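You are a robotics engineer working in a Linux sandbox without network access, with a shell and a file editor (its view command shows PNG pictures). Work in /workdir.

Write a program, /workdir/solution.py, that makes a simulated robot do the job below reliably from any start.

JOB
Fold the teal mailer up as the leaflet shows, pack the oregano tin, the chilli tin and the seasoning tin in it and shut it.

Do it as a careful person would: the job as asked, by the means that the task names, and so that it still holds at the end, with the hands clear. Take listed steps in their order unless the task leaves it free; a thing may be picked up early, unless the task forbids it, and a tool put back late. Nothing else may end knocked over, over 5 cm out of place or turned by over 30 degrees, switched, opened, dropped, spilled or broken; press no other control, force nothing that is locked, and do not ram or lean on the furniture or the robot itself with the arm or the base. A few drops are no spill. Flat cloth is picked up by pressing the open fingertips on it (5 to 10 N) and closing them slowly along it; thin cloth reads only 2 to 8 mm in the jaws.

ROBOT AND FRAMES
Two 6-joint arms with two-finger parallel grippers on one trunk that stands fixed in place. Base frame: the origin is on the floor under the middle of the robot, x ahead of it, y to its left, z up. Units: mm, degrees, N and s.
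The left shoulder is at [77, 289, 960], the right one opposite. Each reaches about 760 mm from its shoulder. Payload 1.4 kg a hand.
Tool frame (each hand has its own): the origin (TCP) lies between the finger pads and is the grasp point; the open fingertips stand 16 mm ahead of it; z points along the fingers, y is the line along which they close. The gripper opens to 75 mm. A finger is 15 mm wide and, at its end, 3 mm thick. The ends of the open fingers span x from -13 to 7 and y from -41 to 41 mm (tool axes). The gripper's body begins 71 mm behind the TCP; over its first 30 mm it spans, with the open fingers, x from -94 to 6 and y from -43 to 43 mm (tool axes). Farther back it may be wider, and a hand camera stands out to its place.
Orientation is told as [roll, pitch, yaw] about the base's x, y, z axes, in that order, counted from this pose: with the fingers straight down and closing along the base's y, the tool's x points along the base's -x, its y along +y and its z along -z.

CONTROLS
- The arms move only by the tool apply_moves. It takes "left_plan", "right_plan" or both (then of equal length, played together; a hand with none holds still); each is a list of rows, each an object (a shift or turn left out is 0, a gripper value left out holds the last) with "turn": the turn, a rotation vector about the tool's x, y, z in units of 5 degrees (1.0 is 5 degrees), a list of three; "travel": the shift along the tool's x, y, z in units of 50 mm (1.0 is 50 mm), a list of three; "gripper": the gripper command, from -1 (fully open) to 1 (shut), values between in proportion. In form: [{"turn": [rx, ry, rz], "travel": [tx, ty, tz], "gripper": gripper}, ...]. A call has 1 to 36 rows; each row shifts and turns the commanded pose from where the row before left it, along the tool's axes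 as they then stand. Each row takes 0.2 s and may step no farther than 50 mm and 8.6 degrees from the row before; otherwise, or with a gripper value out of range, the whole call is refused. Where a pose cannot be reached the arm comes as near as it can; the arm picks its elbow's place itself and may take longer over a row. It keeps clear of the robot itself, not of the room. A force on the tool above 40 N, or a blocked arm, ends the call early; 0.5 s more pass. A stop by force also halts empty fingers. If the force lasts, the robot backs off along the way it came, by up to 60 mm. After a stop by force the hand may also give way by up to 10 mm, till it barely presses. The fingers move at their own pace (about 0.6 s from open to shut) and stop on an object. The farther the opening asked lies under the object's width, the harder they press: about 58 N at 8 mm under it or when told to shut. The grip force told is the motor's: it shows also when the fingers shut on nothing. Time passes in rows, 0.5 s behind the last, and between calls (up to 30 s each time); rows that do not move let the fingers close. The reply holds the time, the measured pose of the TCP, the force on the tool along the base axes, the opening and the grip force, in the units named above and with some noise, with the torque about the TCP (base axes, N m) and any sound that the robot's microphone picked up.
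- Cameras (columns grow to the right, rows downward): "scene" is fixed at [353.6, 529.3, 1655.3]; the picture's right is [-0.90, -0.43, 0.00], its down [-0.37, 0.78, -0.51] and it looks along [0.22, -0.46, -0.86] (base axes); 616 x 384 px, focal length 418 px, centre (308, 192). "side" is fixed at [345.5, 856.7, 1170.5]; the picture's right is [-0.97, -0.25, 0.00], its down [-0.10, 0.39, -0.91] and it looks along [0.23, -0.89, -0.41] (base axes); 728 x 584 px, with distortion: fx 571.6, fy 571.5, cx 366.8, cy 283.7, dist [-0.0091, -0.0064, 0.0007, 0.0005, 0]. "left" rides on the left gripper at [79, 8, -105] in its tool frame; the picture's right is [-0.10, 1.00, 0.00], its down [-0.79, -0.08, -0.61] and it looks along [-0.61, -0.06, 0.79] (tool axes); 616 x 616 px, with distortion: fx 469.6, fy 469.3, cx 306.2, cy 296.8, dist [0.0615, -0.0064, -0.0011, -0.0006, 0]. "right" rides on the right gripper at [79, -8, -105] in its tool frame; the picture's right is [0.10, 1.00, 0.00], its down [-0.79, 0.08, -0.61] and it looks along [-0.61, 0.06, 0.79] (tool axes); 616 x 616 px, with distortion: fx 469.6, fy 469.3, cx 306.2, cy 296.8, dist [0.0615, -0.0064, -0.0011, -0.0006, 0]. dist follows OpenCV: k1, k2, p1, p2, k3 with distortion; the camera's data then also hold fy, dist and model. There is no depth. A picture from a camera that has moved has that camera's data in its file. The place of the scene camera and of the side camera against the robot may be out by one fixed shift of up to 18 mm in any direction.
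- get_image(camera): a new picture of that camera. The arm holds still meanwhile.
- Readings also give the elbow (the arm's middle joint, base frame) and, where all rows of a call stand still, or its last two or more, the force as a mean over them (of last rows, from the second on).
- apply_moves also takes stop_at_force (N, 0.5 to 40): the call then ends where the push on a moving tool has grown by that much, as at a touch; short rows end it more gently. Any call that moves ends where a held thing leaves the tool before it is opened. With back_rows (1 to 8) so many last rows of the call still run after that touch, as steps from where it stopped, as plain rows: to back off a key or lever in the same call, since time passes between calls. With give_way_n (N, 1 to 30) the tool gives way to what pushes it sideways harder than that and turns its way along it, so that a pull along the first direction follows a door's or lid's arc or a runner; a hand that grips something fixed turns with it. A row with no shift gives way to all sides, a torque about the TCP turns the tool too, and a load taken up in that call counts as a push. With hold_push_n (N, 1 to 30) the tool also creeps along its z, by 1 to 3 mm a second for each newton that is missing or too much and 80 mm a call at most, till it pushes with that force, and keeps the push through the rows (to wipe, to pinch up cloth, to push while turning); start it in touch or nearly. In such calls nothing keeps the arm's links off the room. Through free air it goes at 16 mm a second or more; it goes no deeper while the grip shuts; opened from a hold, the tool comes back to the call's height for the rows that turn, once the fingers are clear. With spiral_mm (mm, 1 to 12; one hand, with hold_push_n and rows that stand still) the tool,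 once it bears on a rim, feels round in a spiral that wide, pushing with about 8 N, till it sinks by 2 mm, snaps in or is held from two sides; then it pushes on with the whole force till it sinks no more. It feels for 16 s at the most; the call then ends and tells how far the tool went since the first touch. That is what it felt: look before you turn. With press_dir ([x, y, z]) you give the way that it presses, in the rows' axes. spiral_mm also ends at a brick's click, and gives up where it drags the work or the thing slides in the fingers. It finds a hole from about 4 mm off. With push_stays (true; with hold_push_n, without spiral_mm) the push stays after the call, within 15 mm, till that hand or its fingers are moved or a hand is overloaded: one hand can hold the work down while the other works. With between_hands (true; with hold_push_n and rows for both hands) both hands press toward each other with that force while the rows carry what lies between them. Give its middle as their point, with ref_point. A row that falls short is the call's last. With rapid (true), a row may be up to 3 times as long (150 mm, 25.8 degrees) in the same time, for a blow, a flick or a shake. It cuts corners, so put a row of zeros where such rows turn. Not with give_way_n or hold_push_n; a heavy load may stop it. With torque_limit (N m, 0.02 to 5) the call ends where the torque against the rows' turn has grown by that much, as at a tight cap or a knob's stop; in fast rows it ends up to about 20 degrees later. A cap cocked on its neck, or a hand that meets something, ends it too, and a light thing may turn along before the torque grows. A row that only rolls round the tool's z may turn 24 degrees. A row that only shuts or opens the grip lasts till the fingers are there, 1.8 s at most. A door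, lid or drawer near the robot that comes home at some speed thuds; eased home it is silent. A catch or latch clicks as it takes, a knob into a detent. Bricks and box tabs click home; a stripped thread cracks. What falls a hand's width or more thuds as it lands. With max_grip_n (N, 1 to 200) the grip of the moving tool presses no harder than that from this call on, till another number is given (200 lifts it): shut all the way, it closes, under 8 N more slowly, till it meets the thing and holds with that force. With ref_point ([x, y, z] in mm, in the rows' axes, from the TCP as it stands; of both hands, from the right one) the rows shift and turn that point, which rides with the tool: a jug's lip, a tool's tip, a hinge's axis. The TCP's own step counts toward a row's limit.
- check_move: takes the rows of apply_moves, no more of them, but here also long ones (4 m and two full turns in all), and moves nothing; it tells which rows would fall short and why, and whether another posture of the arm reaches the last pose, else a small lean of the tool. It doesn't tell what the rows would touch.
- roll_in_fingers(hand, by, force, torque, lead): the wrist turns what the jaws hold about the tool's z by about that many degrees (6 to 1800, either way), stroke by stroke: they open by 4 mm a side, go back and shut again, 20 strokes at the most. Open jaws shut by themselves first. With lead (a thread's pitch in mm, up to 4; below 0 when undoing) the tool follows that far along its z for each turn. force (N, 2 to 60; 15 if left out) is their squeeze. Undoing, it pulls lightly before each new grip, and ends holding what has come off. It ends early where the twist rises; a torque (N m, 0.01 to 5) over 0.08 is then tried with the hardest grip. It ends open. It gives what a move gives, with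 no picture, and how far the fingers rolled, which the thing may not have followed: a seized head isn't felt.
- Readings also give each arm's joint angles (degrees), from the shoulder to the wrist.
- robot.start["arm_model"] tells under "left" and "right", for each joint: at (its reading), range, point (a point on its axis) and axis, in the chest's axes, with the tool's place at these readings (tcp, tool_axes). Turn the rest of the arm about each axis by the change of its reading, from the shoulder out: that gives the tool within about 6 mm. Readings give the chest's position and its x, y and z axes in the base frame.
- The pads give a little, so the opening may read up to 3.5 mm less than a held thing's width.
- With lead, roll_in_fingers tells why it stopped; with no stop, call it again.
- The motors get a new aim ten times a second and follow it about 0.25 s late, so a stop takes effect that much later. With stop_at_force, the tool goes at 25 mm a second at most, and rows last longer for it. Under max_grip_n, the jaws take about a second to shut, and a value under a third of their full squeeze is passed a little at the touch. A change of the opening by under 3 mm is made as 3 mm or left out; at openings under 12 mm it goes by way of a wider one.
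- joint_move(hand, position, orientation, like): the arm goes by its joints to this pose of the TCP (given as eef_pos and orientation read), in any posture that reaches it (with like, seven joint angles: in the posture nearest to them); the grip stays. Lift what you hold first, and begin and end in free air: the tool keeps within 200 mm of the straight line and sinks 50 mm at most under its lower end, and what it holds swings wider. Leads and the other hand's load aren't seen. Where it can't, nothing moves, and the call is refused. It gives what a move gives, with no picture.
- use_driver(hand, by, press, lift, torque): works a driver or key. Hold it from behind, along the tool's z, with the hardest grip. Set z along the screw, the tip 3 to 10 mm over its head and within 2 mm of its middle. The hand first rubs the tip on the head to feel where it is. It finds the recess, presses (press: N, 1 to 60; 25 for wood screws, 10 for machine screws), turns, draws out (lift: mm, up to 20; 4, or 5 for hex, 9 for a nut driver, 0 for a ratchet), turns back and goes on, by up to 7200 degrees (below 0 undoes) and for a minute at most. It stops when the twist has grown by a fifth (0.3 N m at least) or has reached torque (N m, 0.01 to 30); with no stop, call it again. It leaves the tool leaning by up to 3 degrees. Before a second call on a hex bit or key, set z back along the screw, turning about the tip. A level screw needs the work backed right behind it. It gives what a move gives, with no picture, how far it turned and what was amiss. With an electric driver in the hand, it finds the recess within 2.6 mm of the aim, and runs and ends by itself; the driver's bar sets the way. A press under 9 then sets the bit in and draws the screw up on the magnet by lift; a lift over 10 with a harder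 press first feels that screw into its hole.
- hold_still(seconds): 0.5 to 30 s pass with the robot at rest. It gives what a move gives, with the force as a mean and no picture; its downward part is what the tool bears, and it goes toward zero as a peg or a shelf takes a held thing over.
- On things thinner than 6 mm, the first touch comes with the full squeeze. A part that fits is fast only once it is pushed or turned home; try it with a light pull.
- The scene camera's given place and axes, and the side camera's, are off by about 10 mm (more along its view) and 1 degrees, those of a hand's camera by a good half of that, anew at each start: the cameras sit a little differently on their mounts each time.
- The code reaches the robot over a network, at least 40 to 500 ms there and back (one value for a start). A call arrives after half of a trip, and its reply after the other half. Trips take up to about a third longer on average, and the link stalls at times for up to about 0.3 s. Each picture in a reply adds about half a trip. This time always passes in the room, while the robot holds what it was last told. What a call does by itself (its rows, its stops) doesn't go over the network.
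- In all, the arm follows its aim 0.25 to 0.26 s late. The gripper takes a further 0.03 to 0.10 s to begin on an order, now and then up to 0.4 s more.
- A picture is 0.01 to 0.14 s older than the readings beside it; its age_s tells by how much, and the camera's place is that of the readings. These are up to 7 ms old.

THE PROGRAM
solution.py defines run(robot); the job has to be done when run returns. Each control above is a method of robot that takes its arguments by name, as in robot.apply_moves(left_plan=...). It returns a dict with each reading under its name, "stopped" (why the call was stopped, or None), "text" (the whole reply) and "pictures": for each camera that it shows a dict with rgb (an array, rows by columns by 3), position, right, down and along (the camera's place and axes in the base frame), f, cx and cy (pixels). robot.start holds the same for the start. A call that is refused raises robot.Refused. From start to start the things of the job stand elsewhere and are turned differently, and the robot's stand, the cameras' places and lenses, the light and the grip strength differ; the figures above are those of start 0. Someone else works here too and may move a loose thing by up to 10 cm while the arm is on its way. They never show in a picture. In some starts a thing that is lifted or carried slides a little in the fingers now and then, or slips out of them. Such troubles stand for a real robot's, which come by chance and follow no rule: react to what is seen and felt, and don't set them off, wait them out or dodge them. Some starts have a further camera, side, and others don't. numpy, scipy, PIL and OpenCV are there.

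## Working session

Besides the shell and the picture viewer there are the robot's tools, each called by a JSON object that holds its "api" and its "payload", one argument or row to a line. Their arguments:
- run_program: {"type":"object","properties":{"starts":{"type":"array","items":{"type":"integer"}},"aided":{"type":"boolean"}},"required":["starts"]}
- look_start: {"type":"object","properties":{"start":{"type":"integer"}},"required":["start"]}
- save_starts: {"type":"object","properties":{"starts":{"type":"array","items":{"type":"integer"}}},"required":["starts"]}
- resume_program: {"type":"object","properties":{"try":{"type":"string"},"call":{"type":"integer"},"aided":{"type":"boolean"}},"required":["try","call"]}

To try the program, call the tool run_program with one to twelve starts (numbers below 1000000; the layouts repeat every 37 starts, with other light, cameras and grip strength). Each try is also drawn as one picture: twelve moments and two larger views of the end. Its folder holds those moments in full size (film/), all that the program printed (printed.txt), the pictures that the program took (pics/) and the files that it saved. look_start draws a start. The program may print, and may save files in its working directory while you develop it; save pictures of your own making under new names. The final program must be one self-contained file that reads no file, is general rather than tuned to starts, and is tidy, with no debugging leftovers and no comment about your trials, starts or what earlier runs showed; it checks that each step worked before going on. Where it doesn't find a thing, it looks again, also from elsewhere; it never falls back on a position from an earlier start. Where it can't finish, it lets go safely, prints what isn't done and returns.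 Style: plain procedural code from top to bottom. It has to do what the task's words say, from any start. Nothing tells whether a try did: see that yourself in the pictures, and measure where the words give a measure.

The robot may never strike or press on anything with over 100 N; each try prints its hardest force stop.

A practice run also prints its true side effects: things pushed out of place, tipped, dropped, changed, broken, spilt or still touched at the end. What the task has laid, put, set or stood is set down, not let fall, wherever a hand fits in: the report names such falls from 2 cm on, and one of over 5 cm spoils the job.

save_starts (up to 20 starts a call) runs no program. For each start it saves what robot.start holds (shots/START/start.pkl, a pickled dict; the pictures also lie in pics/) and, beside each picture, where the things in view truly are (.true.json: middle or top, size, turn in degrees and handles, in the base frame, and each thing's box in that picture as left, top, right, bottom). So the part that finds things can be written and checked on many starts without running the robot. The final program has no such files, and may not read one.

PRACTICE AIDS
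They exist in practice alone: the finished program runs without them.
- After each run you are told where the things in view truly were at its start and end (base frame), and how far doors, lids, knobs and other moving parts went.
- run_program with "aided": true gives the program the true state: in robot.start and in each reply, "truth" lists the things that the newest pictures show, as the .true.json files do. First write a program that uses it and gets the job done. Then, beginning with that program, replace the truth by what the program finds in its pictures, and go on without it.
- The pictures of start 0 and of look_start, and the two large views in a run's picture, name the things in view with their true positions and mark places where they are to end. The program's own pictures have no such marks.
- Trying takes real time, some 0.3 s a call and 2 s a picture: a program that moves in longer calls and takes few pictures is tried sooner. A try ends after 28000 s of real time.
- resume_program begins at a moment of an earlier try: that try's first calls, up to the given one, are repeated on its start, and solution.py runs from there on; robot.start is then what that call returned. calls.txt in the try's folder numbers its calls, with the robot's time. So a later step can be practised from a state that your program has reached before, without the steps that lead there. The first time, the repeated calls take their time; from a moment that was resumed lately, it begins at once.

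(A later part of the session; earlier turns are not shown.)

```bash
cd /workdir && wc -l src/*.py && cat src/h_lid.py
```

```text
   171 src/a_base.py
   319 src/b_vision.py
   406 src/c_motion.py
   234 src/d_place.py
   190 src/e_fold.py
   300 src/f_sides.py
   122 src/g_tins.py
   206 src/h_lid.py
   115 src/x_debug.py
  2063 total


# ---------------------------------------------------------------- the lid

def wing_step(hand, depth, front, width, force=(0, 0, 0)):
    """Open fingers astride a wing's crease: the front fingertip so far in from the crease and so far in front of the lid."""
    s, tilt = -SIDE[hand], panel_poses(S['angles'])['lid'][0]
    axes = tool_axes(tilt @ A(-s * sin(66), -cos(66), 0), s * X)
    return step_to(on('lid', {}, (87 - depth) * s, 180, CARD / 2 + front), axes, opening(width), 2, tilt @ (A(-s, 0, 1) * force),
                   fingertip(axes, width - 2, tilt[:, 2]) - 5 * X)


def fold_wing(hand, end):
    """Squeezes a bent wing far in and holds it there, so that it springs back to about square."""
    name, rest = 'wing ' + hand[0].upper(), S['angles']['wing ' + hand[0].upper()]

    def plans():
        path = [wing_step(hand, -36 * cos(angle) - 2, 36 * sin(angle), 60, (.5 + (angle - rest) / 22) * A(sin(angle), 0, cos(angle))) for angle in np.linspace(rest, 95, 4)]
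        path += [wing_step(hand, depth, 36, width, (force, 0, 0)) for depth, width, force in ((10, 60, 2.7), (19, 58, 3), (27, 54, 3.3), (34, 46, 3.5), (40, 41, 4), (46, 40, 4.5))]
        way_out = [wing_step(hand, depth, width - 10, width) for depth, width in ((30, 44), (24, 60), (16, 72), (-5, 72), (-60, 72))]
        return [wing_step(hand, -100, 30, 60), wing_step(hand, -36 * cos(rest) - 22, 36 * sin(rest), 60)], path, way_out

    way_in, path, way_out = plans()
    make_way(hand, [way_in + path + way_out])
    press_down(12)
    hover(hand, way_in[0]['point'], way_in[0]['axes'], way_in[0]['grip'], way_in[0]['at'])
    braced(hand, way_in)
    swing(hand, path, 10)
    for angle in (end - 10, end, end):
        tip = tip_now(hand, path[-1]['at'], 4 * SIDE[hand] * X)[0]
        depth = np.clip(87 + SIDE[hand] * (tip - given(tip))[0], 15, 50)
        front = min(depth * sin(angle) / -cos(angle) - 1.45 / cos(angle), 53.5 * sin(angle) + 1.3)
        braced(hand, [{**wing_step(hand, depth, front, front + 1, (4, 0, 0)), 'rows': 3}])
        LOG('   depth %.1f front %.1f' % (depth, front))
    call('hold_still', seconds=6)
    braced(hand, way_out)
    S['angles'][name] = 88


def flap_path(hand, name, stages, slant, grip, out=0., load=0.):
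    """The way of the fingers that hold a wing or the tuck flap; a stage is the lid's slope and the flap's angle."""
    s, path = -SIDE[hand], []
    for slope, angle in stages:
        angles = {**lid_at(slope), name: angle}
        axes = panel_poses({**S['angles'], **angles})[name][0] @ tool_axes(A(-s * sin(slant), -cos(slant), 0), s * X)
        point = on(name, angles, *((38 * s, 258) if name == 'tuck' else (108 * s, 184)), CARD / 2) - out * axes[:, 2]
        path.append(step_to(point, axes, grip, 2, -load * min(angle / 30, 1) * inward('lid', angles)))
    return path


def crease_flap(hand, name):
    """Takes a wing or the tuck flap between the fingers and bends it, and leaves the lid about upright."""
    start = S['angles']['back'] + S['angles']['lid'] - 90, S['angles'].get(name, 0)
    bent, drawn, rest = ((-36, 100), (9, 54), (-3, 52)) if name == 'tuck' else ((min(start[0], -12), 100), (-10, 54), (-10, 54))

    def plans(slant):
        way = lambda stages, grip, **more: flap_path(hand, name, stages, slant, grip, **more)
        return (way([start], opening(50), out=55) + way([start], opening(50)),
                way([start, start, *np.linspace(start, bent, 10)], SHUT, load=2 * (name == 'tuck')),
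                way([*np.linspace(bent, drawn, 5), drawn, rest], SHUT) + way([rest, rest], opening(40)) + way([rest], None, out=55))

    slants = (28, 44) if name == 'tuck' else (45, 60)
    way_in, path, way_out = plans(slants[make_way(hand, [sum(plans(slant), []) for slant in slants])])
    press_down(12)
    hover(hand, way_in[0]['point'], way_in[0]['axes'], way_in[0]['grip'])
    braced(hand, way_in + path)
    call('hold_still', seconds=3)
    braced(hand, way_out)
    S['angles'].update({**lid_at(rest[0]), name: rest[1]})


def lid_at(slope):
    """The lid's crease when the lid is so far forward of upright."""
    return {'lid': slope + 90 - S['angles']['back']}


def look_lid(hand, free, guesses=({},)):
    """Looks at the box and its lid from above and the hand's own side."""
    guesses = [{**guess, 'lid': S['angles']['lid'] + more} for guess in guesses for more in (-10, 10, 0)]
    inspect(hand, A(0, 30, 90), A(.5 * SIDE[hand], .45, -.75), {'back': 2., 'lid': 8., **free}, guesses)


def square_wing(hand):
    """Bends the wing at the hand's own end until it stands square to the lid."""
    name, end = 'wing ' + hand[0].upper(), 150
    look_lid(hand, {name: 4.})
    for _ in range(6):
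        if S['angles'][name] < 35:
            crease_flap(hand, name)
        else:
            fold_wing(hand, end)
            end += 3
        look_lid(hand, {name: 8.}, [{name: angle} for angle in (0, 50, 70, 90)])
        if S['angles'][name] > 84:
            return
    raise GiveUp('the %s wing does not stay in' % hand)


def bend_tuck():
    for _ in range(3):
        crease_flap('left', 'tuck')
        look_lid('left', {'tuck': 8., 'wing L': 3.}, [{'tuck': angle} for angle in (0, 30, 55)])
        if S['angles']['tuck'] > 42:
            return
    raise GiveUp('the tuck flap does not bend')


def astride(rake):
    """The left hand's axes with its fingers astride the lid's front edge."""
    return Rx(rake) @ tool_axes(lean(X, 20), -X)


def closing_path(stages):
    """The way of the open fingers that bring the lid down, one on the tuck flap and one, but for a gap, on the lid."""
    path = []
    for slope, tuck, gap in stages:
        axes = astride(max(slope + tuck / 2 - 90, -slope / 2))
        width = 72 * cos(tuck / 2) + 4 * sin(tuck / 2) + gap
        force = A(0, np.interp(tuck, (70, 95, 110), (0, 2, 1.5)), -np.interp(slope, (0, 20, 45), (.5, 2, 2.5)))
        path.append(step_to(on('tuck', {**lid_at(slope), 'tuck': tuck}, 15, 272, -.5), axes, opening(width), 3, force, fingertip(axes, width - 2, -Y) + 5 * X))
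    return path


def pressing_path(slope, rake, width, spot):
    """The way of the rear finger, at a spot of the lid, while the front finger swings clear and the lid is pressed home."""
    stages = [(slope, angle, width, 3) for angle in np.linspace(rake, 8, 5)[1:]] + [(slope, 8, wide, 3) for wide in np.linspace(width, 68, 4)[1:]]
    stages += [(angle, 8, 68, force) for angle, force in zip(np.linspace(slope, 92, 6)[1:], (4, 6, 8, 10, 13))]
    return [step_to(on('lid', lid_at(angle), *spot), astride(rake), opening(width), 2, -force * Z, fingertip(astride(rake), width - 2, Y) + 5 * X)
            for angle, rake, width, force in stages]


def lid_slope():
    return S['angles']['back'] + S['angles']['lid'] - 90


def see_lid(guesses, doubt):
    """Reads the lid's slope and the tuck flap's angle from the right, where the hand is out of the left arm's way."""
    inspect('right', A(0, -10, 80), A(-.72, .36, -.6), {'lid': doubt, 'tuck': doubt}, guesses, (8., 3.), 375., False)


def watch_lid(slope, tuck):
    """Reads the lid's slope and the tuck flap's angle, which are expected near these."""
    guesses = [{}] + [{**lid_at(slope + more), 'tuck': tuck + bent} for more in (-6, 8, 0) for bent in (-30, -12, 0)]
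    if not look('right', {'lid': 6., 'tuck': 6.}, guesses, (8., 3.)):
        see_lid(guesses, 6.)


def tuck_in():
    """Brings the lid down between open fingers; gives the last waypoint and whether the tuck flap has entered the box."""
    slope, tuck = lid_slope(), S['angles']['tuck']
    end = np.clip(slope + 24, 36, max(54, slope + 4))
    stages = [(slope + (end - slope) * k / 5, tuck + bent, gap) for k, (bent, gap) in enumerate(((1, 7), (2, 7), (5, 7), (8, 7), (13, 6), (16, 2.5)))]
    path = closing_path(stages)
    hover('left', path[0]['point'] + 25 * Z, path[0]['axes'], path[0]['grip'], path[0]['at'])
    swing('left', path, 6)
    S['angles'].update(**lid_at(end), tuck=stages[-1][1])
    see_lid([lid_at(end - less) for less in (16, 8, 0)], 8.)
    save_state('m')
    aim = A(lid_slope(), S['angles']['tuck'], 0)
    for goal in [A(42, 90)] + [A(50, 115)] * 3 + [A(67, 115)] * 2:
        lack = goal - (lid_slope(), S['angles']['tuck'])
        if lid_slope() < 25 or goal[0] > 60 and lack[1] > 9:
            break
        if lack[0] > 2.5 or lack[1] > 3:
            more = A(*lack.clip(0), 0)
            path = closing_path(np.linspace(aim, aim + more, int(lack.max() / 8) + 2)[1:])
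            aim = aim + more
            if not sweep({'left': path}):
                park('right')
                sweep({'left': path[-1:]})
            watch_lid(*np.maximum(goal, goal - lack))
    _, y, z = on('tuck', {}, 0, 292)
    LOG('tuck tip %.1f %.1f' % (y, z))
    return path[-1], y > -58 and z < 60


def shut_lid():
    """Brings the lid down with its wings and tuck flap inside the walls, and presses it home."""
    start = closing_path([(lid_slope(), S['angles']['tuck'], 7)])[0]
    make_way('left', [[{**start, 'point': start['point'] + 25 * Z}] + closing_path([(20, 65, 7), (36, 75, 2), (50, 115, 0), (67, 115, 0)]) + pressing_path(67, 35, 40, (15, 200))])
    drop_wall()
    park('right')
    look_lid('left', {'tuck': 5., 'wing L': 3., 'wing R': 3.})
    for attempt in range(5):
        if lid_slope() < 66:
            w, entered = tuck_in()
            width = 37.5 * (1 - w['grip'])
            turned, shift = panel_poses(S['angles'])['lid']
            spot = (tip_now('left', fingertip(w['axes'], width - 2, Y) + 5 * X, w['force'])[0] - shift) @ turned
            path = pressing_path(lid_slope(), turn_of(w['axes'] @ astride(0).T)[0], width, (*spot[:2], -.5)) if entered else [{**w, 'grip': OPEN}]
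            save_state('n')
        else:
            path = pressing_path(lid_slope(), 8, 68, (15, 200, -.5))[6:]
            hover('left', path[0]['point'] + 25 * Z, path[0]['axes'], path[0]['grip'], path[0]['at'])
        sweep({'left': path[:7]})
        if len(path) > 7:
            sweep({'left': path[7:]})
        if len(path) > 1:
            call('hold_still', seconds=12)
        sweep({'left': [{**path[-1], 'force': np.zeros(3), 'point': path[-1]['point'] + height * Z, 'rows': 5} for height in (6, 100)]})
        park('left')
        see_lid([{**lid_at(slope), 'tuck': tuck} for slope, tuck in ((15, 60), (30, 62), (45, 65), (72, 100), (82, 94), (90, 90))], 7.)
        park('right')
        if lid_slope() > 87:
            return
    raise GiveUp('the lid does not shut')
```

```bash
cd /workdir && cat src/a_base.py src/c_motion.py
```

```text
"""Folds a roll-end mailer from its flat blank, packs three tins into it and shuts it.

Lengths are in mm and angles in degrees.  The mailer's frame has its origin on the table under the middle of the
floor, X to the right side wall and Y to the lid.
"""
import cv2
import numpy as np
from scipy.ndimage import map_coordinates
from scipy.optimize import least_squares
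from scipy.spatial import cKDTree

HANDS = ('left', 'right')
SIDE = {'left': 1, 'right': -1}
OTHER = {'left': 'right', 'right': 'left'}
OPEN, SHUT = -1., 1.
S = {}


class GiveUp(Exception):
    """A step did not work and cannot be repeated."""


# ---------------------------------------------------------------- geometry

def A(*values):
    return np.array(values, float)


X, Y, Z = np.eye(3)


def unit(v):
    return np.array(v, float) / np.linalg.norm(v, axis=-1, keepdims=True)


def sin(angle):
    return np.sin(np.radians(angle))


def cos(angle):
    return np.cos(np.radians(angle))


def atan(y, x):
    return np.degrees(np.arctan2(y, x))


def wrap(angle):
    return (angle + 180) % 360 - 180


def turn(vector):
    """The rotation matrix of a rotation vector."""
    return cv2.Rodrigues(np.radians(np.array(vector, float)))[0]


def turn_of(R):
    """The rotation vector of a rotation matrix."""
    axis = A(R[2, 1] - R[1, 2], R[0, 2] - R[2, 0], R[1, 0] - R[0, 1]) / 2
    size = np.linalg.norm(axis)
    return axis / max(size, 1e-12) * atan(size, (np.trace(R) - 1) / 2)


def Rx(angle):
    return turn([angle, 0, 0])


def Ry(angle):
    return turn([0, angle, 0])


def Rz(angle):
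    return turn([0, 0, angle])


def tool_axes(fingers, camera):
    """The tool's axes with the fingers pointing one way and the camera as far as can be toward another."""
    z = unit(fingers)
    x = unit(camera - z * (camera * z).sum(-1, keepdims=True))
    return np.stack([x, np.cross(z, x), z], -1)


def lean(toward, angle):
    """Straight down, tipped by an angle toward a level direction."""
    return -Z * cos(angle) + unit(toward) * sin(angle)


# ---------------------------------------------------------------- the arms

JOINT_RANGE = np.array([[-148, 173], [-88, 118], [2, 175], [-88, 88], [2, 178], [-118, 118]], float)
FLANGE = np.array([[0., 0, 1], [0, 1, 0], [-1, 0, 0]])
WRIST_TO_TCP = A(44, 0, 166.3)
TIP = A(.5, 0, 16)
STIFFNESS = A(80, 80, 80, 12, 15, 15)
MASSES = A(1.4, 1., .45, .4, .7)
# What may be off in an arm: its joints' zeros, gains and sag, its foot's shift and tilt, its camera's shift and tilt.
ERROR_MEAN = np.r_[np.zeros(12), 0, .04, .08, .5, .5, .1, np.zeros(12)]
ERROR_SIZE = np.r_[.4, .6, .6, 3, 2, 2, [.012] * 6, .01, .05, .1, .4, .6, .2, 25, 25, 15, .6, .8, 4, 9, 7, 9, .7, .7, .7]


def shoulder(hand):
    return A(60, 300 * SIDE[hand], 960)


def forward(hand, q):
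    """The TCP's pose at these joint angles, and a point and the axis of each joint."""
    s = SIDE[hand]
    R = Rz(-s * q[0])
    points = [shoulder(hand), shoulder(hand) + 20 * R[:, 0]]
    for angle, link in ((q[1], (0, 0, 264)), (q[2] - 90, (245, 0, 60)), (q[3], (74, 0, 0))):
        R = R @ Ry(angle)
        points.append(points[-1] + R @ link)
    T = R @ Rz(s * (q[4] - 90)) @ Rx(-s * q[5]) @ FLANGE
    axes = [-s * Z, R[:, 1], R[:, 1], R[:, 1], s * R[:, 2], -s * T[:, 2]]
    return points[-1] + T @ WRIST_TO_TCP, T, np.array(points + points[-1:]), np.array(axes)


def inverse(hand, p, R):
    """The joint angles of TCP poses, and how far they stay from the arm's limits."""
    s = SIDE[hand]
    w, U = p - R @ WRIST_TO_TCP - shoulder(hand), R @ FLANGE.T
    pan = atan(w[..., 1], w[..., 0])
    ahead = cos(pan) * U[..., 0, 0] + sin(pan) * U[..., 1, 0]
    across = cos(pan)[..., None] * U[..., 1, :] - sin(pan)[..., None] * U[..., 0, :]
    acos = lambda c: np.degrees(np.arccos(np.clip(c, -1, 1)))
    yaw, pitch, roll = 90 - acos(across[..., 0]), atan(-U[..., 2, 0], ahead), atan(-across[..., 2], across[..., 1])
    out, up = np.hypot(w[..., 0], w[..., 1]) - 20 - 74 * cos(pitch), w[..., 2] + 74 * sin(pitch)
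    upper, fore, span = 264., np.hypot(245, 60), np.hypot(out, up)
    lift = atan(out, up) - acos((upper ** 2 + span ** 2 - fore ** 2) / (2 * upper * span))
    elbow = acos((span ** 2 - upper ** 2 - fore ** 2) / (2 * upper * fore)) + atan(60, 245)
    q = np.stack([-s * pan, lift, elbow, pitch - lift - elbow + 90, 90 + s * yaw, -s * roll], -1)
    return q, np.minimum(np.minimum(q - JOINT_RANGE[:, 0], JOINT_RANGE[:, 1] - q).min(-1), (upper + fore - span) / 2)


def posture(hand, p, R):
    """The joint angles of a TCP pose and the torques that gravity puts on the joints there."""
    q = inverse(hand, p, R)[0]
    _, T, points, axes = forward(hand, q)
    centres = np.array([(points[1] + points[2]) / 2, (points[2] + points[3]) / 2, points[3], points[4], points[4] + T @ (5, 0, 60)])
    moments = [MASSES[k:] @ (centres[k:] - point) for k, point in zip((0, 0, 1, 2, 4, 4), points)]
    return q, np.cross(axes, moments)[:, 2] * 9.81e-3


def erring_pose(hand, q, torques, error):
    """Where an arm with these errors truly holds its TCP."""
    p, R = forward(hand, q + error[:6] + error[6:12] * (q - (30, 30, 100, 30, 90, 0)) - error[12:18] * torques)[:2]
    tilt = turn(error[21:24])
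    return shoulder(hand) + error[18:21] + tilt @ (p - shoulder(hand)), tilt @ R


def true_pose(hand, p, R):
    """Where the TCP truly is when it reads p and R."""
    q, torques = posture(hand, p, R)
    p0, R0 = forward(hand, q)[:2]
    p1, R1 = erring_pose(hand, q, torques, S['error'][hand])
    return p + p1 - p0, R1 @ R0.T @ R


def reading_for(hand, p, R):
    """What the TCP has to read in order to be at p and R."""
    aim, axes = p, R
    for _ in range(3):
        got, got_axes = true_pose(hand, aim, axes)
        aim, axes = aim + p - got, R @ got_axes.T @ axes
    return aim, axes


def reading(hand, reply=None):
    reply = reply or S['reply']
    roll, pitch, yaw = reply[hand + '_orientation']
    return A(*reply[hand + '_eef_pos']), Rz(yaw) @ Ry(pitch) @ Rx(roll) @ np.diag([-1., 1, -1])


# ---------------------------------------------------------------- moving

# Points of a hand, in the tool's frame: camera, gripper body and wrist.
HAND_POINTS = np.array([[104, -20, -105], [104, 20, -105], [79, 0, -85], [79, 0, -125], [-94, -45, -62], [-94, 45, -62],
                        [6, -58, -71], [6, 58, -71], [-80, 0, -170], [-8, 0, -170], [-44, 40, -170], [-44, -40, -170]], float)
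# A finger's rim as x, thickness and z; and balls round the gripper's body, its motor and its camera as x, y, z and radius.
FINGER = [(0, 0, 14), (-4, 1, 0), (4, 4, -14), (-24, 4, -14), (4, 8, -38), (-43, 8, -38), (-68, 11, -54)]
HAND_BALLS = [(x, y, -77, 15) for x in (-81, -44, -7) for y in (-32, 0, 32)] + [(-44, 0, z, 33) for z in (-115, -155, -195)] \
    + [(20, 0, -130, 9), (50, 0, -125, 9), (89, 0, -118, 26)]


def mailer_frame(place=None):
    x, y, yaw = S['place'] if place is None else place
    return A(x, y, TABLE), Rz(yaw)


def in_room(point, axes, at=TIP, place=None):
    """The TCP pose that puts the tool's point 'at' on a point of the mailer's frame."""
    origin, F = mailer_frame(place)
    return origin + F @ (np.array(point, float) - axes @ at), F @ axes


def tip_now(hand, at=TIP, force=(0, 0, 0)):
    """Where a point of the tool is now while it pushes with a force, and the tool's axes, in the mailer's frame."""
    origin, F = mailer_frame()
    p, R = bearing(hand, *true_pose(hand, *reading(hand)), -F @ force, at, False)
    return F.T @ (p + R @ at - origin), F.T @ R


def margin(hand, p, R):
    """How much room a TCP pose leaves to the arm's limits, the robot's body and the table; below 0 it is not to be had."""
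    points = p[..., None, :] + HAND_POINTS @ np.swapaxes(R, -1, -2)
    body = np.maximum(points[..., 0] - 168, 800 - points[..., 2]) / 2
    return np.minimum(inverse(hand, p, R)[1], np.minimum(body, (points[..., 2] - TABLE - 5) * 2).min(-1))


def call(control, **arguments):
    """Uses one of the robot's controls, and notes what was heard meanwhile."""
    reply = getattr(S['robot'], control)(**arguments)
    S['heard'] += reply['text']
    if control != 'get_image':
        S['reply'] = reply
    return reply


def move(plans, step=25., swing=6., **options):
    """Plays lists of (position, axes, grip[, rows]) in the room's frame, one list a hand, all in step."""
    rows, aims = {h: [] for h in plans}, {h: [] for h in plans}
    last = {h: S['aim'][h] for h in plans}
    for k in range(max(map(len, plans.values()))):
        goals = {h: plan[min(k, len(plan) - 1)] for h, plan in plans.items()}
        ends = {h: reading_for(h, *goal[:2]) for h, goal in goals.items()}
        count = max(max(np.linalg.norm(ends[h][0] - last[h][0]) / step, np.linalg.norm(turn_of(last[h][1].T @ ends[h][1])) / swing,
                        *goals[h][3:], 1) for h in plans)
        count = int(np.ceil(count - 1e-6))
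        for h in plans:
            p, R = last[h]
            shift, spin = (ends[h][0] - p) / count, turn_of(R.T @ ends[h][1]) / count
            for _ in range(count):
                rows[h].append({'travel': (R.T @ shift / 50).tolist(), 'turn': (spin / 5).tolist()})
                if goals[h][2] is not None:
                    rows[h][-1]['gripper'] = float(goals[h][2])
                p, R = p + shift, R @ turn(spin)
                aims[h].append((p, R))
            last[h] = ends[h]
    total = len(rows[next(iter(plans))])
    size = int(np.ceil(total / np.ceil(total / 36)))
    for first in range(0, total, size):
        reply = call('apply_moves', **{h + '_plan': rows[h][first:first + size] for h in plans}, **options)
        short = [h for h in plans if reply['stopped'] or h + ' hand out of reach' in reply['text']]
        for h in plans:
            S['aim'][h] = reading(h) if h in short else aims[h][min(first + size, total) - 1]
        if short:
            return False
    return True


def bearing(hand, p, R, force, at=TIP, motors=True, torque=(0, 0, 0)):
    """The pose to aim at so that the soft arm, held up at p and R, pushes with a force at a point of the tool."""
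    q = inverse(hand, p, R)[0]
    p0, R0, points, axes = forward(hand, q)
    give = S['error'][hand][12:18].clip(0) + motors * np.degrees(1 / STIFFNESS)
    p1, R1 = forward(hand, q + (np.cross(axes, p0 + R0 @ at - points) @ force + axes @ torque) / 1000 * give)[:2]
    return p + p1 - p0, R1 @ R0.T @ R


def step_to(point, axes, grip=None, rows=1, force=(0, 0, 0), at=TIP, torque=(0, 0, 0)):
    """A waypoint in the mailer's frame: where the tool's point 'at' goes, and the force it is to push with there."""
    return {'point': np.array(point, float), 'axes': axes, 'grip': grip, 'rows': rows, 'force': np.array(force, float), 'at': at, 'torque': torque}


def sweep(plans, **options):
    """Moves the hands through their waypoints, in step."""
    F = mailer_frame()[1]
    return move({h: [(*bearing(h, *in_room(w['point'], w['axes'], w['at']), F @ w['force'], w['at'], True, F @ w['torque']), w['grip'], w['rows'])
                     for w in plan] for h, plan in plans.items()}, **options)


def hover(hand, point, axes, grip=SHUT, at=TIP):
    """Brings a hand to where its work begins, in the mailer's frame."""
    fly(hand, *in_room(point, axes, at), grip)
    S['idle'].discard(hand)
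    if np.linalg.norm(tip_now(hand, at)[0] - point) > 30:
        raise GiveUp('the %s hand does not get to the mailer' % hand)


def arm_balls(hand, p, R, width):
    """Centres and radii of balls that cover a hand and its forearm, for TCP poses."""
    local = np.array([(x, s * (width / 2 + thick), z, 3) for s in (-1, 1) for x, thick, z in FINGER] + HAND_BALLS)
    q = inverse(hand, p, R)[0][..., None]
    ahead, pitch = X * cos(q[..., 0, :]) - Y * sin(q[..., 0, :]) * SIDE[hand], q[..., 1:4, :].sum(-2) - 90
    elbow = shoulder(hand) + ahead * (20 + 264 * sin(q[..., 1, :])) + Z * 264 * cos(q[..., 1, :])
    wrist = p - R @ WRIST_TO_TCP - 74 * (ahead * cos(pitch) - Z * sin(pitch))
    forearm = wrist[..., None, :] + (elbow - wrist)[..., None, :] * np.linspace(0, 1, 5)[:, None]
    return np.concatenate([p[..., None, :] + local[:, :3] @ np.swapaxes(R, -1, -2), forearm], -2), np.r_[local[:, 3], [42] * 5]


def arm_gap(hand, p, R, width):
    """How far an arm stays, at TCP poses, from where the robot would stop it for the other arm."""
    other, (balls, radii) = OTHER[hand], arm_balls(hand, p, R, width)
    return np.min([(np.linalg.norm(balls - centre, axis=-1) - radii).min(-1) - radius - 25
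                   for centre, radius in zip(*arm_balls(other, *true_pose(other, *reading(other)), S['reply'][other + '_width']))], 0)


def clearance(hand, p, R, width=None):
    """How far an arm stays, at TCP poses, from the mailer, from other things, from the other arm and from its own limits."""
    width, (origin, F) = S['reply'][hand + '_width'] if width is None else width, mailer_frame()
    balls, radii = arm_balls(hand, p, R, width)
    card = cKDTree(np.concatenate([FACES[name] @ turned.T + shift for name, (turned, shift) in panel_poses(S['angles']).items()]))
    things = np.minimum(np.maximum(room_at(balls), balls[..., 2] - TABLE - 25), room_at(balls, False))
    gaps = (np.minimum(card.query((balls - origin) @ F)[0], things) - radii).min(-1)
    return np.minimum(np.minimum(gaps, arm_gap(hand, p, R, width)), 2.5 * margin(hand, p, R))


def flight(hand, p, R):
    """Poses on a clear way to a pose: off the start, across with the wrist's joints turning evenly, and onto the goal."""
    p0, R0 = true_pose(hand, *S['aim'][hand])
    q0, q1 = inverse(hand, p0, R0)[0], inverse(hand, p, R)[0]
    count = int(max(np.linalg.norm(p - p0) / 25, abs(q1 - q0).max() / 6)) + 2
    turns = np.array([R0] * 6 + [forward(hand, q)[1] for q in np.linspace(q0, q1, count)[1:-1]] + [R] * 6)
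    random = np.random.default_rng(0)
    for tries, size in ((1, 0), (150, 45), (300, 110)):
        off, onto = random.normal(size=(2, tries, 3)) * size + size * Z
        ways = np.concatenate([np.linspace(p0 + 0 * off, p0 + off, 6, axis=1), np.linspace(p0 + off, p + onto, count, axis=1)[:, 1:-1],
                               np.linspace(p + onto, p + 0 * onto, 6, axis=1)], 1)
        clear = clearance(hand, ways, turns)
        gone = np.cumsum(np.linalg.norm(np.diff(ways, axis=1, prepend=ways[:, :1]), axis=-1), 1)
        wanted = np.minimum(np.minimum(clear[:, :1] + .15 * gone, clear[:, -1:] + .15 * (gone[:, -1:] - gone)) - 2, 18)
        lack = (wanted - clear).max(1).clip(0)
        best = np.argmin(lack + .01 * gone[:, -1])
        if lack[best] < 3:
            break
    LOG('   fly', hand, 'size', size, 'lack %.0f' % lack[best], 'ends', clear[best, [0, -1]], [f.function for f in __import__('inspect').stack()[2:5]]) if size or clear[best, -1] < 5 else 0
    return list(zip(ways[best], turns))[5:None if size else -5]


def fly(hand, p, R, grip=None):
    """Goes to a pose through free air, once more from where the hand reads if it did not get there.

    The other hand makes room if it has only been looking.
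    """
    for attempt in range(3):
        if OTHER[hand] in S['idle'] and (attempt or arm_gap(hand, p, R, 40) < 25):
            park(OTHER[hand])
        move({hand: [(*pose, grip) for pose in flight(hand, p, R)]}, step=40., swing=8.3)
        S['aim'][hand], aim = reading(hand), S['aim'][hand]
        there, axes = true_pose(hand, *reading(hand))
        if np.linalg.norm(there - p) < 12 and np.linalg.norm(turn_of(axes.T @ R)) < 4:
            S['aim'][hand] = aim
            return True
    return False


def park(hand, grip=None):
    """Takes a hand out of the way, to its own side."""
    S['idle'].discard(hand)
    return fly(hand, A(300, 40 + 440 * SIDE[hand], TABLE + 200), tool_axes(lean(X, 15), -X), grip)


# ---------------------------------------------------------------- looking

def snap(camera):
    """A new view: the picture, where its camera truly is, and how far that may be off."""
    pic = colours(dict(call('get_image', camera=camera)['pictures'][camera]))
    if camera not in HANDS:
        return (pic, *camera_pose(pic), (15., 1.5))
    eye, axes = camera_pose(pic)
    pic['mount'] = S['mount'][camera]
    R = axes @ pic['mount'][1].T
    pic['reading'] = eye - R @ pic['mount'][0], R
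    return hand_view(camera, pic)


def hand_view(hand, pic):
    return (pic, *mounted(pic, true_pose(hand, *pic['reading']), S['error'][hand]), (1., .25))


def mounted(pic, pose, error):
    """The pose of a hand's camera when the TCP has this pose."""
    p, R = pose
    return p + R @ (pic['mount'][0] + error[24:27]), R @ turn(error[27:30]) @ pic['mount'][1]


def fingertip_pixel(pics, error):
    """Where the end of the shut fingers stands out against the card, or None."""
    u, v = np.int32(pixels(pics[0], tip_in_camera(pics[0], error)))
    finger = np.mean([~pic['card'][v - 25:v + 30, u - 30:u + 31] for pic in pics], 0) > .7
    rows = np.flatnonzero(finger.sum(1) >= 4)
    if len(pics) < 5 or not len(rows) or not 3 < rows[0] < 45:
        return None
    return A(u - 30 + np.nonzero(finger[rows[0] + 1:rows[0] + 5])[1].mean(), v - 25 + rows[0] - .5)


def tip_in_camera(pic, error):
    eye, axes = mounted(pic, (np.zeros(3), np.eye(3)), error)
    return (A(4.8, 0, 15.5) - eye) @ axes


def solve_arm(hand, shots):
    """The arm's errors that best explain where its camera was found in pictures of the blank, and what is left over."""
    pics = [pic for pic, _ in shots]
    postures = [posture(hand, *pic['reading']) for pic in pics]
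    weights = [np.linalg.inv(np.linalg.cholesky(fit['cov'][3:, 3:] + np.diag([.5] * 3 + [.1] * 3) ** 2)) for _, fit in shots]
    tip = fingertip_pixel(pics, S['error'][hand])

    def residuals(error):
        parts = []
        for (pic, fit), (q, torques), weight in zip(shots, postures, weights):
            eye, axes = mounted(pic, erring_pose(hand, q, torques, error), error)
            parts.append(weight @ np.r_[fit['cameras'][0][0] - eye, turn_of(fit['cameras'][0][1] @ axes.T)])
        if tip is not None:
            parts.append(pixels(pics[0], tip_in_camera(pics[0], error)) - tip)
        return np.r_[np.concatenate(parts), (error - ERROR_MEAN) / ERROR_SIZE]

    result = least_squares(residuals, S['error'][hand], x_scale=ERROR_SIZE, loss='soft_l1', f_scale=2., max_nfev=8)
    return result.x, np.sqrt((result.fun[:6 * len(shots)].reshape(-1, 6) ** 2).mean(1))


def camera_from_blank(view, spread):
    """Fits a camera's pose to the flat blank at its known place; None if the picture does not bear that out."""
    pic, eye, axes, _ = view
    best = fit_mailer([(pic, eye, axes, spread)], S['place'], {}, slack=(.01, .01), reaches=(30, 20, 12, 7, 4, 3))
    if best['good'] < .75 * best['seen']:
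        _, x, y, yaw = match_blank([view], S['place'][:2], 70, S['place'][2] + np.arange(-10, 11, 2), 4.)
        back = Rz(S['place'][2] - yaw)
        moved = (pic, mailer_frame()[0] + back @ (eye - A(x, y, TABLE)), back @ axes, spread)
        best = max(best, fit_mailer([moved], S['place'], {}, slack=(.01, .01), reaches=(20, 12, 7, 4, 3, 3)), key=lambda f: f['score'])
    return best if best['good'] > max(60, .7 * best['seen']) else None


def calibration_poses(hand, count):
    """Poses over the blank, as unlike each other as the arm allows, from which the camera sees much of its rim."""
    random = np.random.default_rng(0)
    origin, F = mailer_frame()
    toward = unit((origin - shoulder(hand)) * (1, 1, 0))
    pool = []
    for _ in range(2500):
        p = origin + A(*random.uniform(-170, 170, 2), random.uniform(65, 170))
        R = tool_axes(lean(Rz(random.uniform(-180, 180)) @ X, random.uniform(0, 45)), Rz(random.uniform(-110, 110)) @ -toward)
        eye, sight = p + R @ (79, 0, -105), R @ (-.45, 0, .89)
        spot = F.T @ (eye + sight * (TABLE - eye[2]) / min(sight[2], -.01) - origin)
        points = p + HAND_POINTS @ R.T
        if sight[2] < -.6 and abs(spot[0]) < 150 and -70 < spot[1] < 200 and points[:, 0].max() < origin[0] + 190 \
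                and points[:, 2].min() > TABLE + 60 and margin(hand, p, R) > 12:
            pool.append((p, R, inverse(hand, p, R)[0] * (2, 2, 1.5, 1, 1.3, .7)))
    if len(pool) < count:
        raise GiveUp('the %s hand cannot look at the blank' % hand)
    chosen = [max(pool, key=lambda c: c[0][2] - 150 * (c[1] @ (-.45, 0, .89))[2])]
    while len(chosen) < count:
        chosen.append(max(pool, key=lambda c: min(np.linalg.norm(c[2] - d[2]) for d in chosen)))
    tour = [chosen.pop(0)]
    while chosen:
        tour.append(chosen.pop(int(np.argmin([np.linalg.norm(c[2] - tour[-1][2]) for c in chosen]))))
    return [pose[:2] for pose in tour]


def calibrate(hand, count=12):
    """Learns how the arm and its camera are off by looking at the flat blank from many sides; tells whether the pictures agree."""
    shots, S['error'][hand] = [], ERROR_MEAN.copy()
    for pose in calibration_poses(hand, count):
        fly(hand, *pose, SHUT)
        view = snap(hand)
        fit = camera_from_blank(view, (25., 5.) if len(shots) < 3 else (12., 4.))
        if fit:
            shots.append((view[0], fit))
            S['error'][hand], misfit = solve_arm(hand, shots)
    LOG('cal', hand, len(shots), misfit.round(1), [f['good'] for _, f in shots]); LOG(np.array2string(S['error'][hand], precision=2))
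    if len(shots) < .7 * count or (misfit > 2.5).sum() > 2:
        return False
    S['error'][hand] = solve_arm(hand, [shot for shot, off in zip(shots, misfit) if off <= 2.5])[0]
    S['pictures'][hand] = [pic for pic, _ in shots]
    return True


def begin(robot):
    S.clear()
    S.update(robot=robot, reply=robot.start, heard='', idle=set(), angles={}, tins={}, pictures={}, error={h: ERROR_MEAN.copy() for h in HANDS},
             aim={h: reading(h, robot.start) for h in HANDS}, mount={})
    for hand in HANDS:
        if hand in robot.start.get('pictures', {}):
            (p, R), (eye, axes) = reading(hand), camera_pose(robot.start['pictures'][hand])
            S['mount'][hand] = R.T @ (eye - p), R.T @ axes


def best_fit(views, place, guesses, free, slack):
    """The fit to edges and outline that comes out best, starting from each guess."""
    fits = []
    for guess in guesses:
        matched = match_outline(views, place, guess, free)
        for angles in (guess, matched) if strain(matched, guess, free) else [guess]:
            fit = fit_mailer(views, place, angles, free, slack)
            fit['mismatch'] = mismatch(views, fit['place'], fit['angles'])
            fit['score'] -= .1 * fit['mismatch'] + strain(fit['angles'], guess, free)
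            fit['fine'] = fit['good'] > max(25, .55 * fit['seen']) and fit['mismatch'] < 700 * len(views)
            fits.append(fit)
    return max(fits, key=lambda f: f['score'])


def believe(views, free, guesses, slack):
    """Corrects the mailer's place and the free creases by these views; tells whether they showed those most in doubt."""
    guesses = [{**S['angles'], **guess} for guess in guesses]
    fit = best_fit(views, S['place'], guesses, free, slack)
    if not fit['fine'] and 'holder' not in S:
        fit = max(fit, best_fit(views, match_folded(views[-1], S['place'], guesses[-1]), guesses, free, (12., 5.)), key=lambda f: f['score'])
    SEEN(views, fit, guesses, free, slack)
    if not fit['fine']:
        return False
    if 'holder' in S:
        (holder, point, axes, force), (old, F), (new, G) = S['holder'], mailer_frame(), mailer_frame(fit['place'])
        S['holder'] = holder, G.T @ (old + F @ point - new), G.T @ F @ axes, force
    S['place'], S['angles'] = fit['place'], fit['angles']
    return all(fit['doubt'][name] < .75 * size for name, size in free.items() if size >= 8)


def look(hand, free={}, guesses=({},), slack=(4., 1.5)):
    """Looks at the mailer from where the hand is."""
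    return believe([snap(hand)], free, guesses, slack)


def inspect(hand, target, sight, free={}, guesses=({},), slack=(4., 1.5), distance=350., above=True):
    """Looks at a point of the mailer along a direction, for creases also from above, and from elsewhere if that does not tell."""
    views, pairs = [], bool(free) and above
    asides = (-3 * Z - .5 * Y, .6 * Y, -Z + .5 * Y, -.5 * Y) if above else (.3 * Y, .25 * Z, -.25 * Y)
    for attempt, aside in enumerate((0 * Z, *asides)):
        origin, F = mailer_frame()
        survey(hand, origin + F @ target, F @ (unit(sight) + aside), distance + 15 * attempt)
        views = views[-1:] * pairs + [snap(hand)]
        if len(views) > pairs and believe(views, free, guesses, slack):
            return
    raise GiveUp('the mailer does not look as it should')


def survey(hand, target, sight, distance=340., grip=SHUT):
    """Brings a hand's camera to look at a point of the room, as nearly along a direction as the arms allow."""
    random = np.random.default_rng(0)
    sights = unit(unit(sight) + random.normal(0, .22, (3000, 3)))
    R = tool_axes(sights, random.normal(size=(3000, 3))) @ Ry(24)
    p = target - distance * random.uniform(.85, 1.15, (3000, 1)) * sights - R @ (79, 0, -105)
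    turning = abs(inverse(hand, p, R)[0] - inverse(hand, *reading(hand))[0]).max(1)
    best = np.argmax(.5 * np.minimum(clearance(hand, p, R), 30) + 25 * sights @ unit(sight) - .015 * turning)
    fly(hand, p[best], R[best], grip)
    S['idle'].add(hand)


def opening(width):
    """The gripper's command for an opening."""
    return 1 - width / 37.5


def fingertip(axes, width, toward):
    """The end of the finger that lies farther toward a direction, in the tool's frame."""
    return TIP + A(0, (width / 2 + 1) * np.sign(axes[:, 1] @ toward), 0)


def hold(hand, w, force=18):
    """Presses the mailer on the table with the shut fingertips."""
    point, axes = w['point'], w['axes']
    hover(hand, point + 60 * Z, axes)
    sweep({hand: [step_to(point + 8 * Z, axes), step_to(point, axes, rows=2), step_to(point, axes, rows=4, force=-force * Z)]})
    S['holder'] = hand, point, axes, force


def braced(hand, plan, **options):
    """Moves one hand through its waypoints while the hand that holds the mailer pushes back against it."""
    def against(w):
        _, point, axes, press = S['holder']
        force = -.7 * w['force'] * (1, 1, 0)
        return step_to(point, axes, force=force - press * Z, torque=np.cross(w['point'] - point, force) * (0, 0, 'rest' in S))

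    return sweep({hand: plan, **({OTHER[hand]: [against(w) for w in plan]} if 'holder' in S else {})}, **options)


def given(point):
    """How far a point of the mailer has gone along with the fingers that grip it."""
    if 'rest' not in S:
        return np.zeros(3)
    (p0, R0), (p1, R1), F = S['rest'], reading(S['holder'][0]), mailer_frame()[1]
    return 1.3 * (F.T @ (p1 - p0) + np.cross(F.T @ np.radians(turn_of(R1 @ R0.T)), point - S['holder'][1]))


def let_go(height=90):
    """Lifts the hand that holds the mailer."""
    hand, point, axes, _ = S.pop('holder')
    sweep({hand: [step_to(point + 4 * Z, axes, rows=4), step_to(point + height * Z, axes)]})
```

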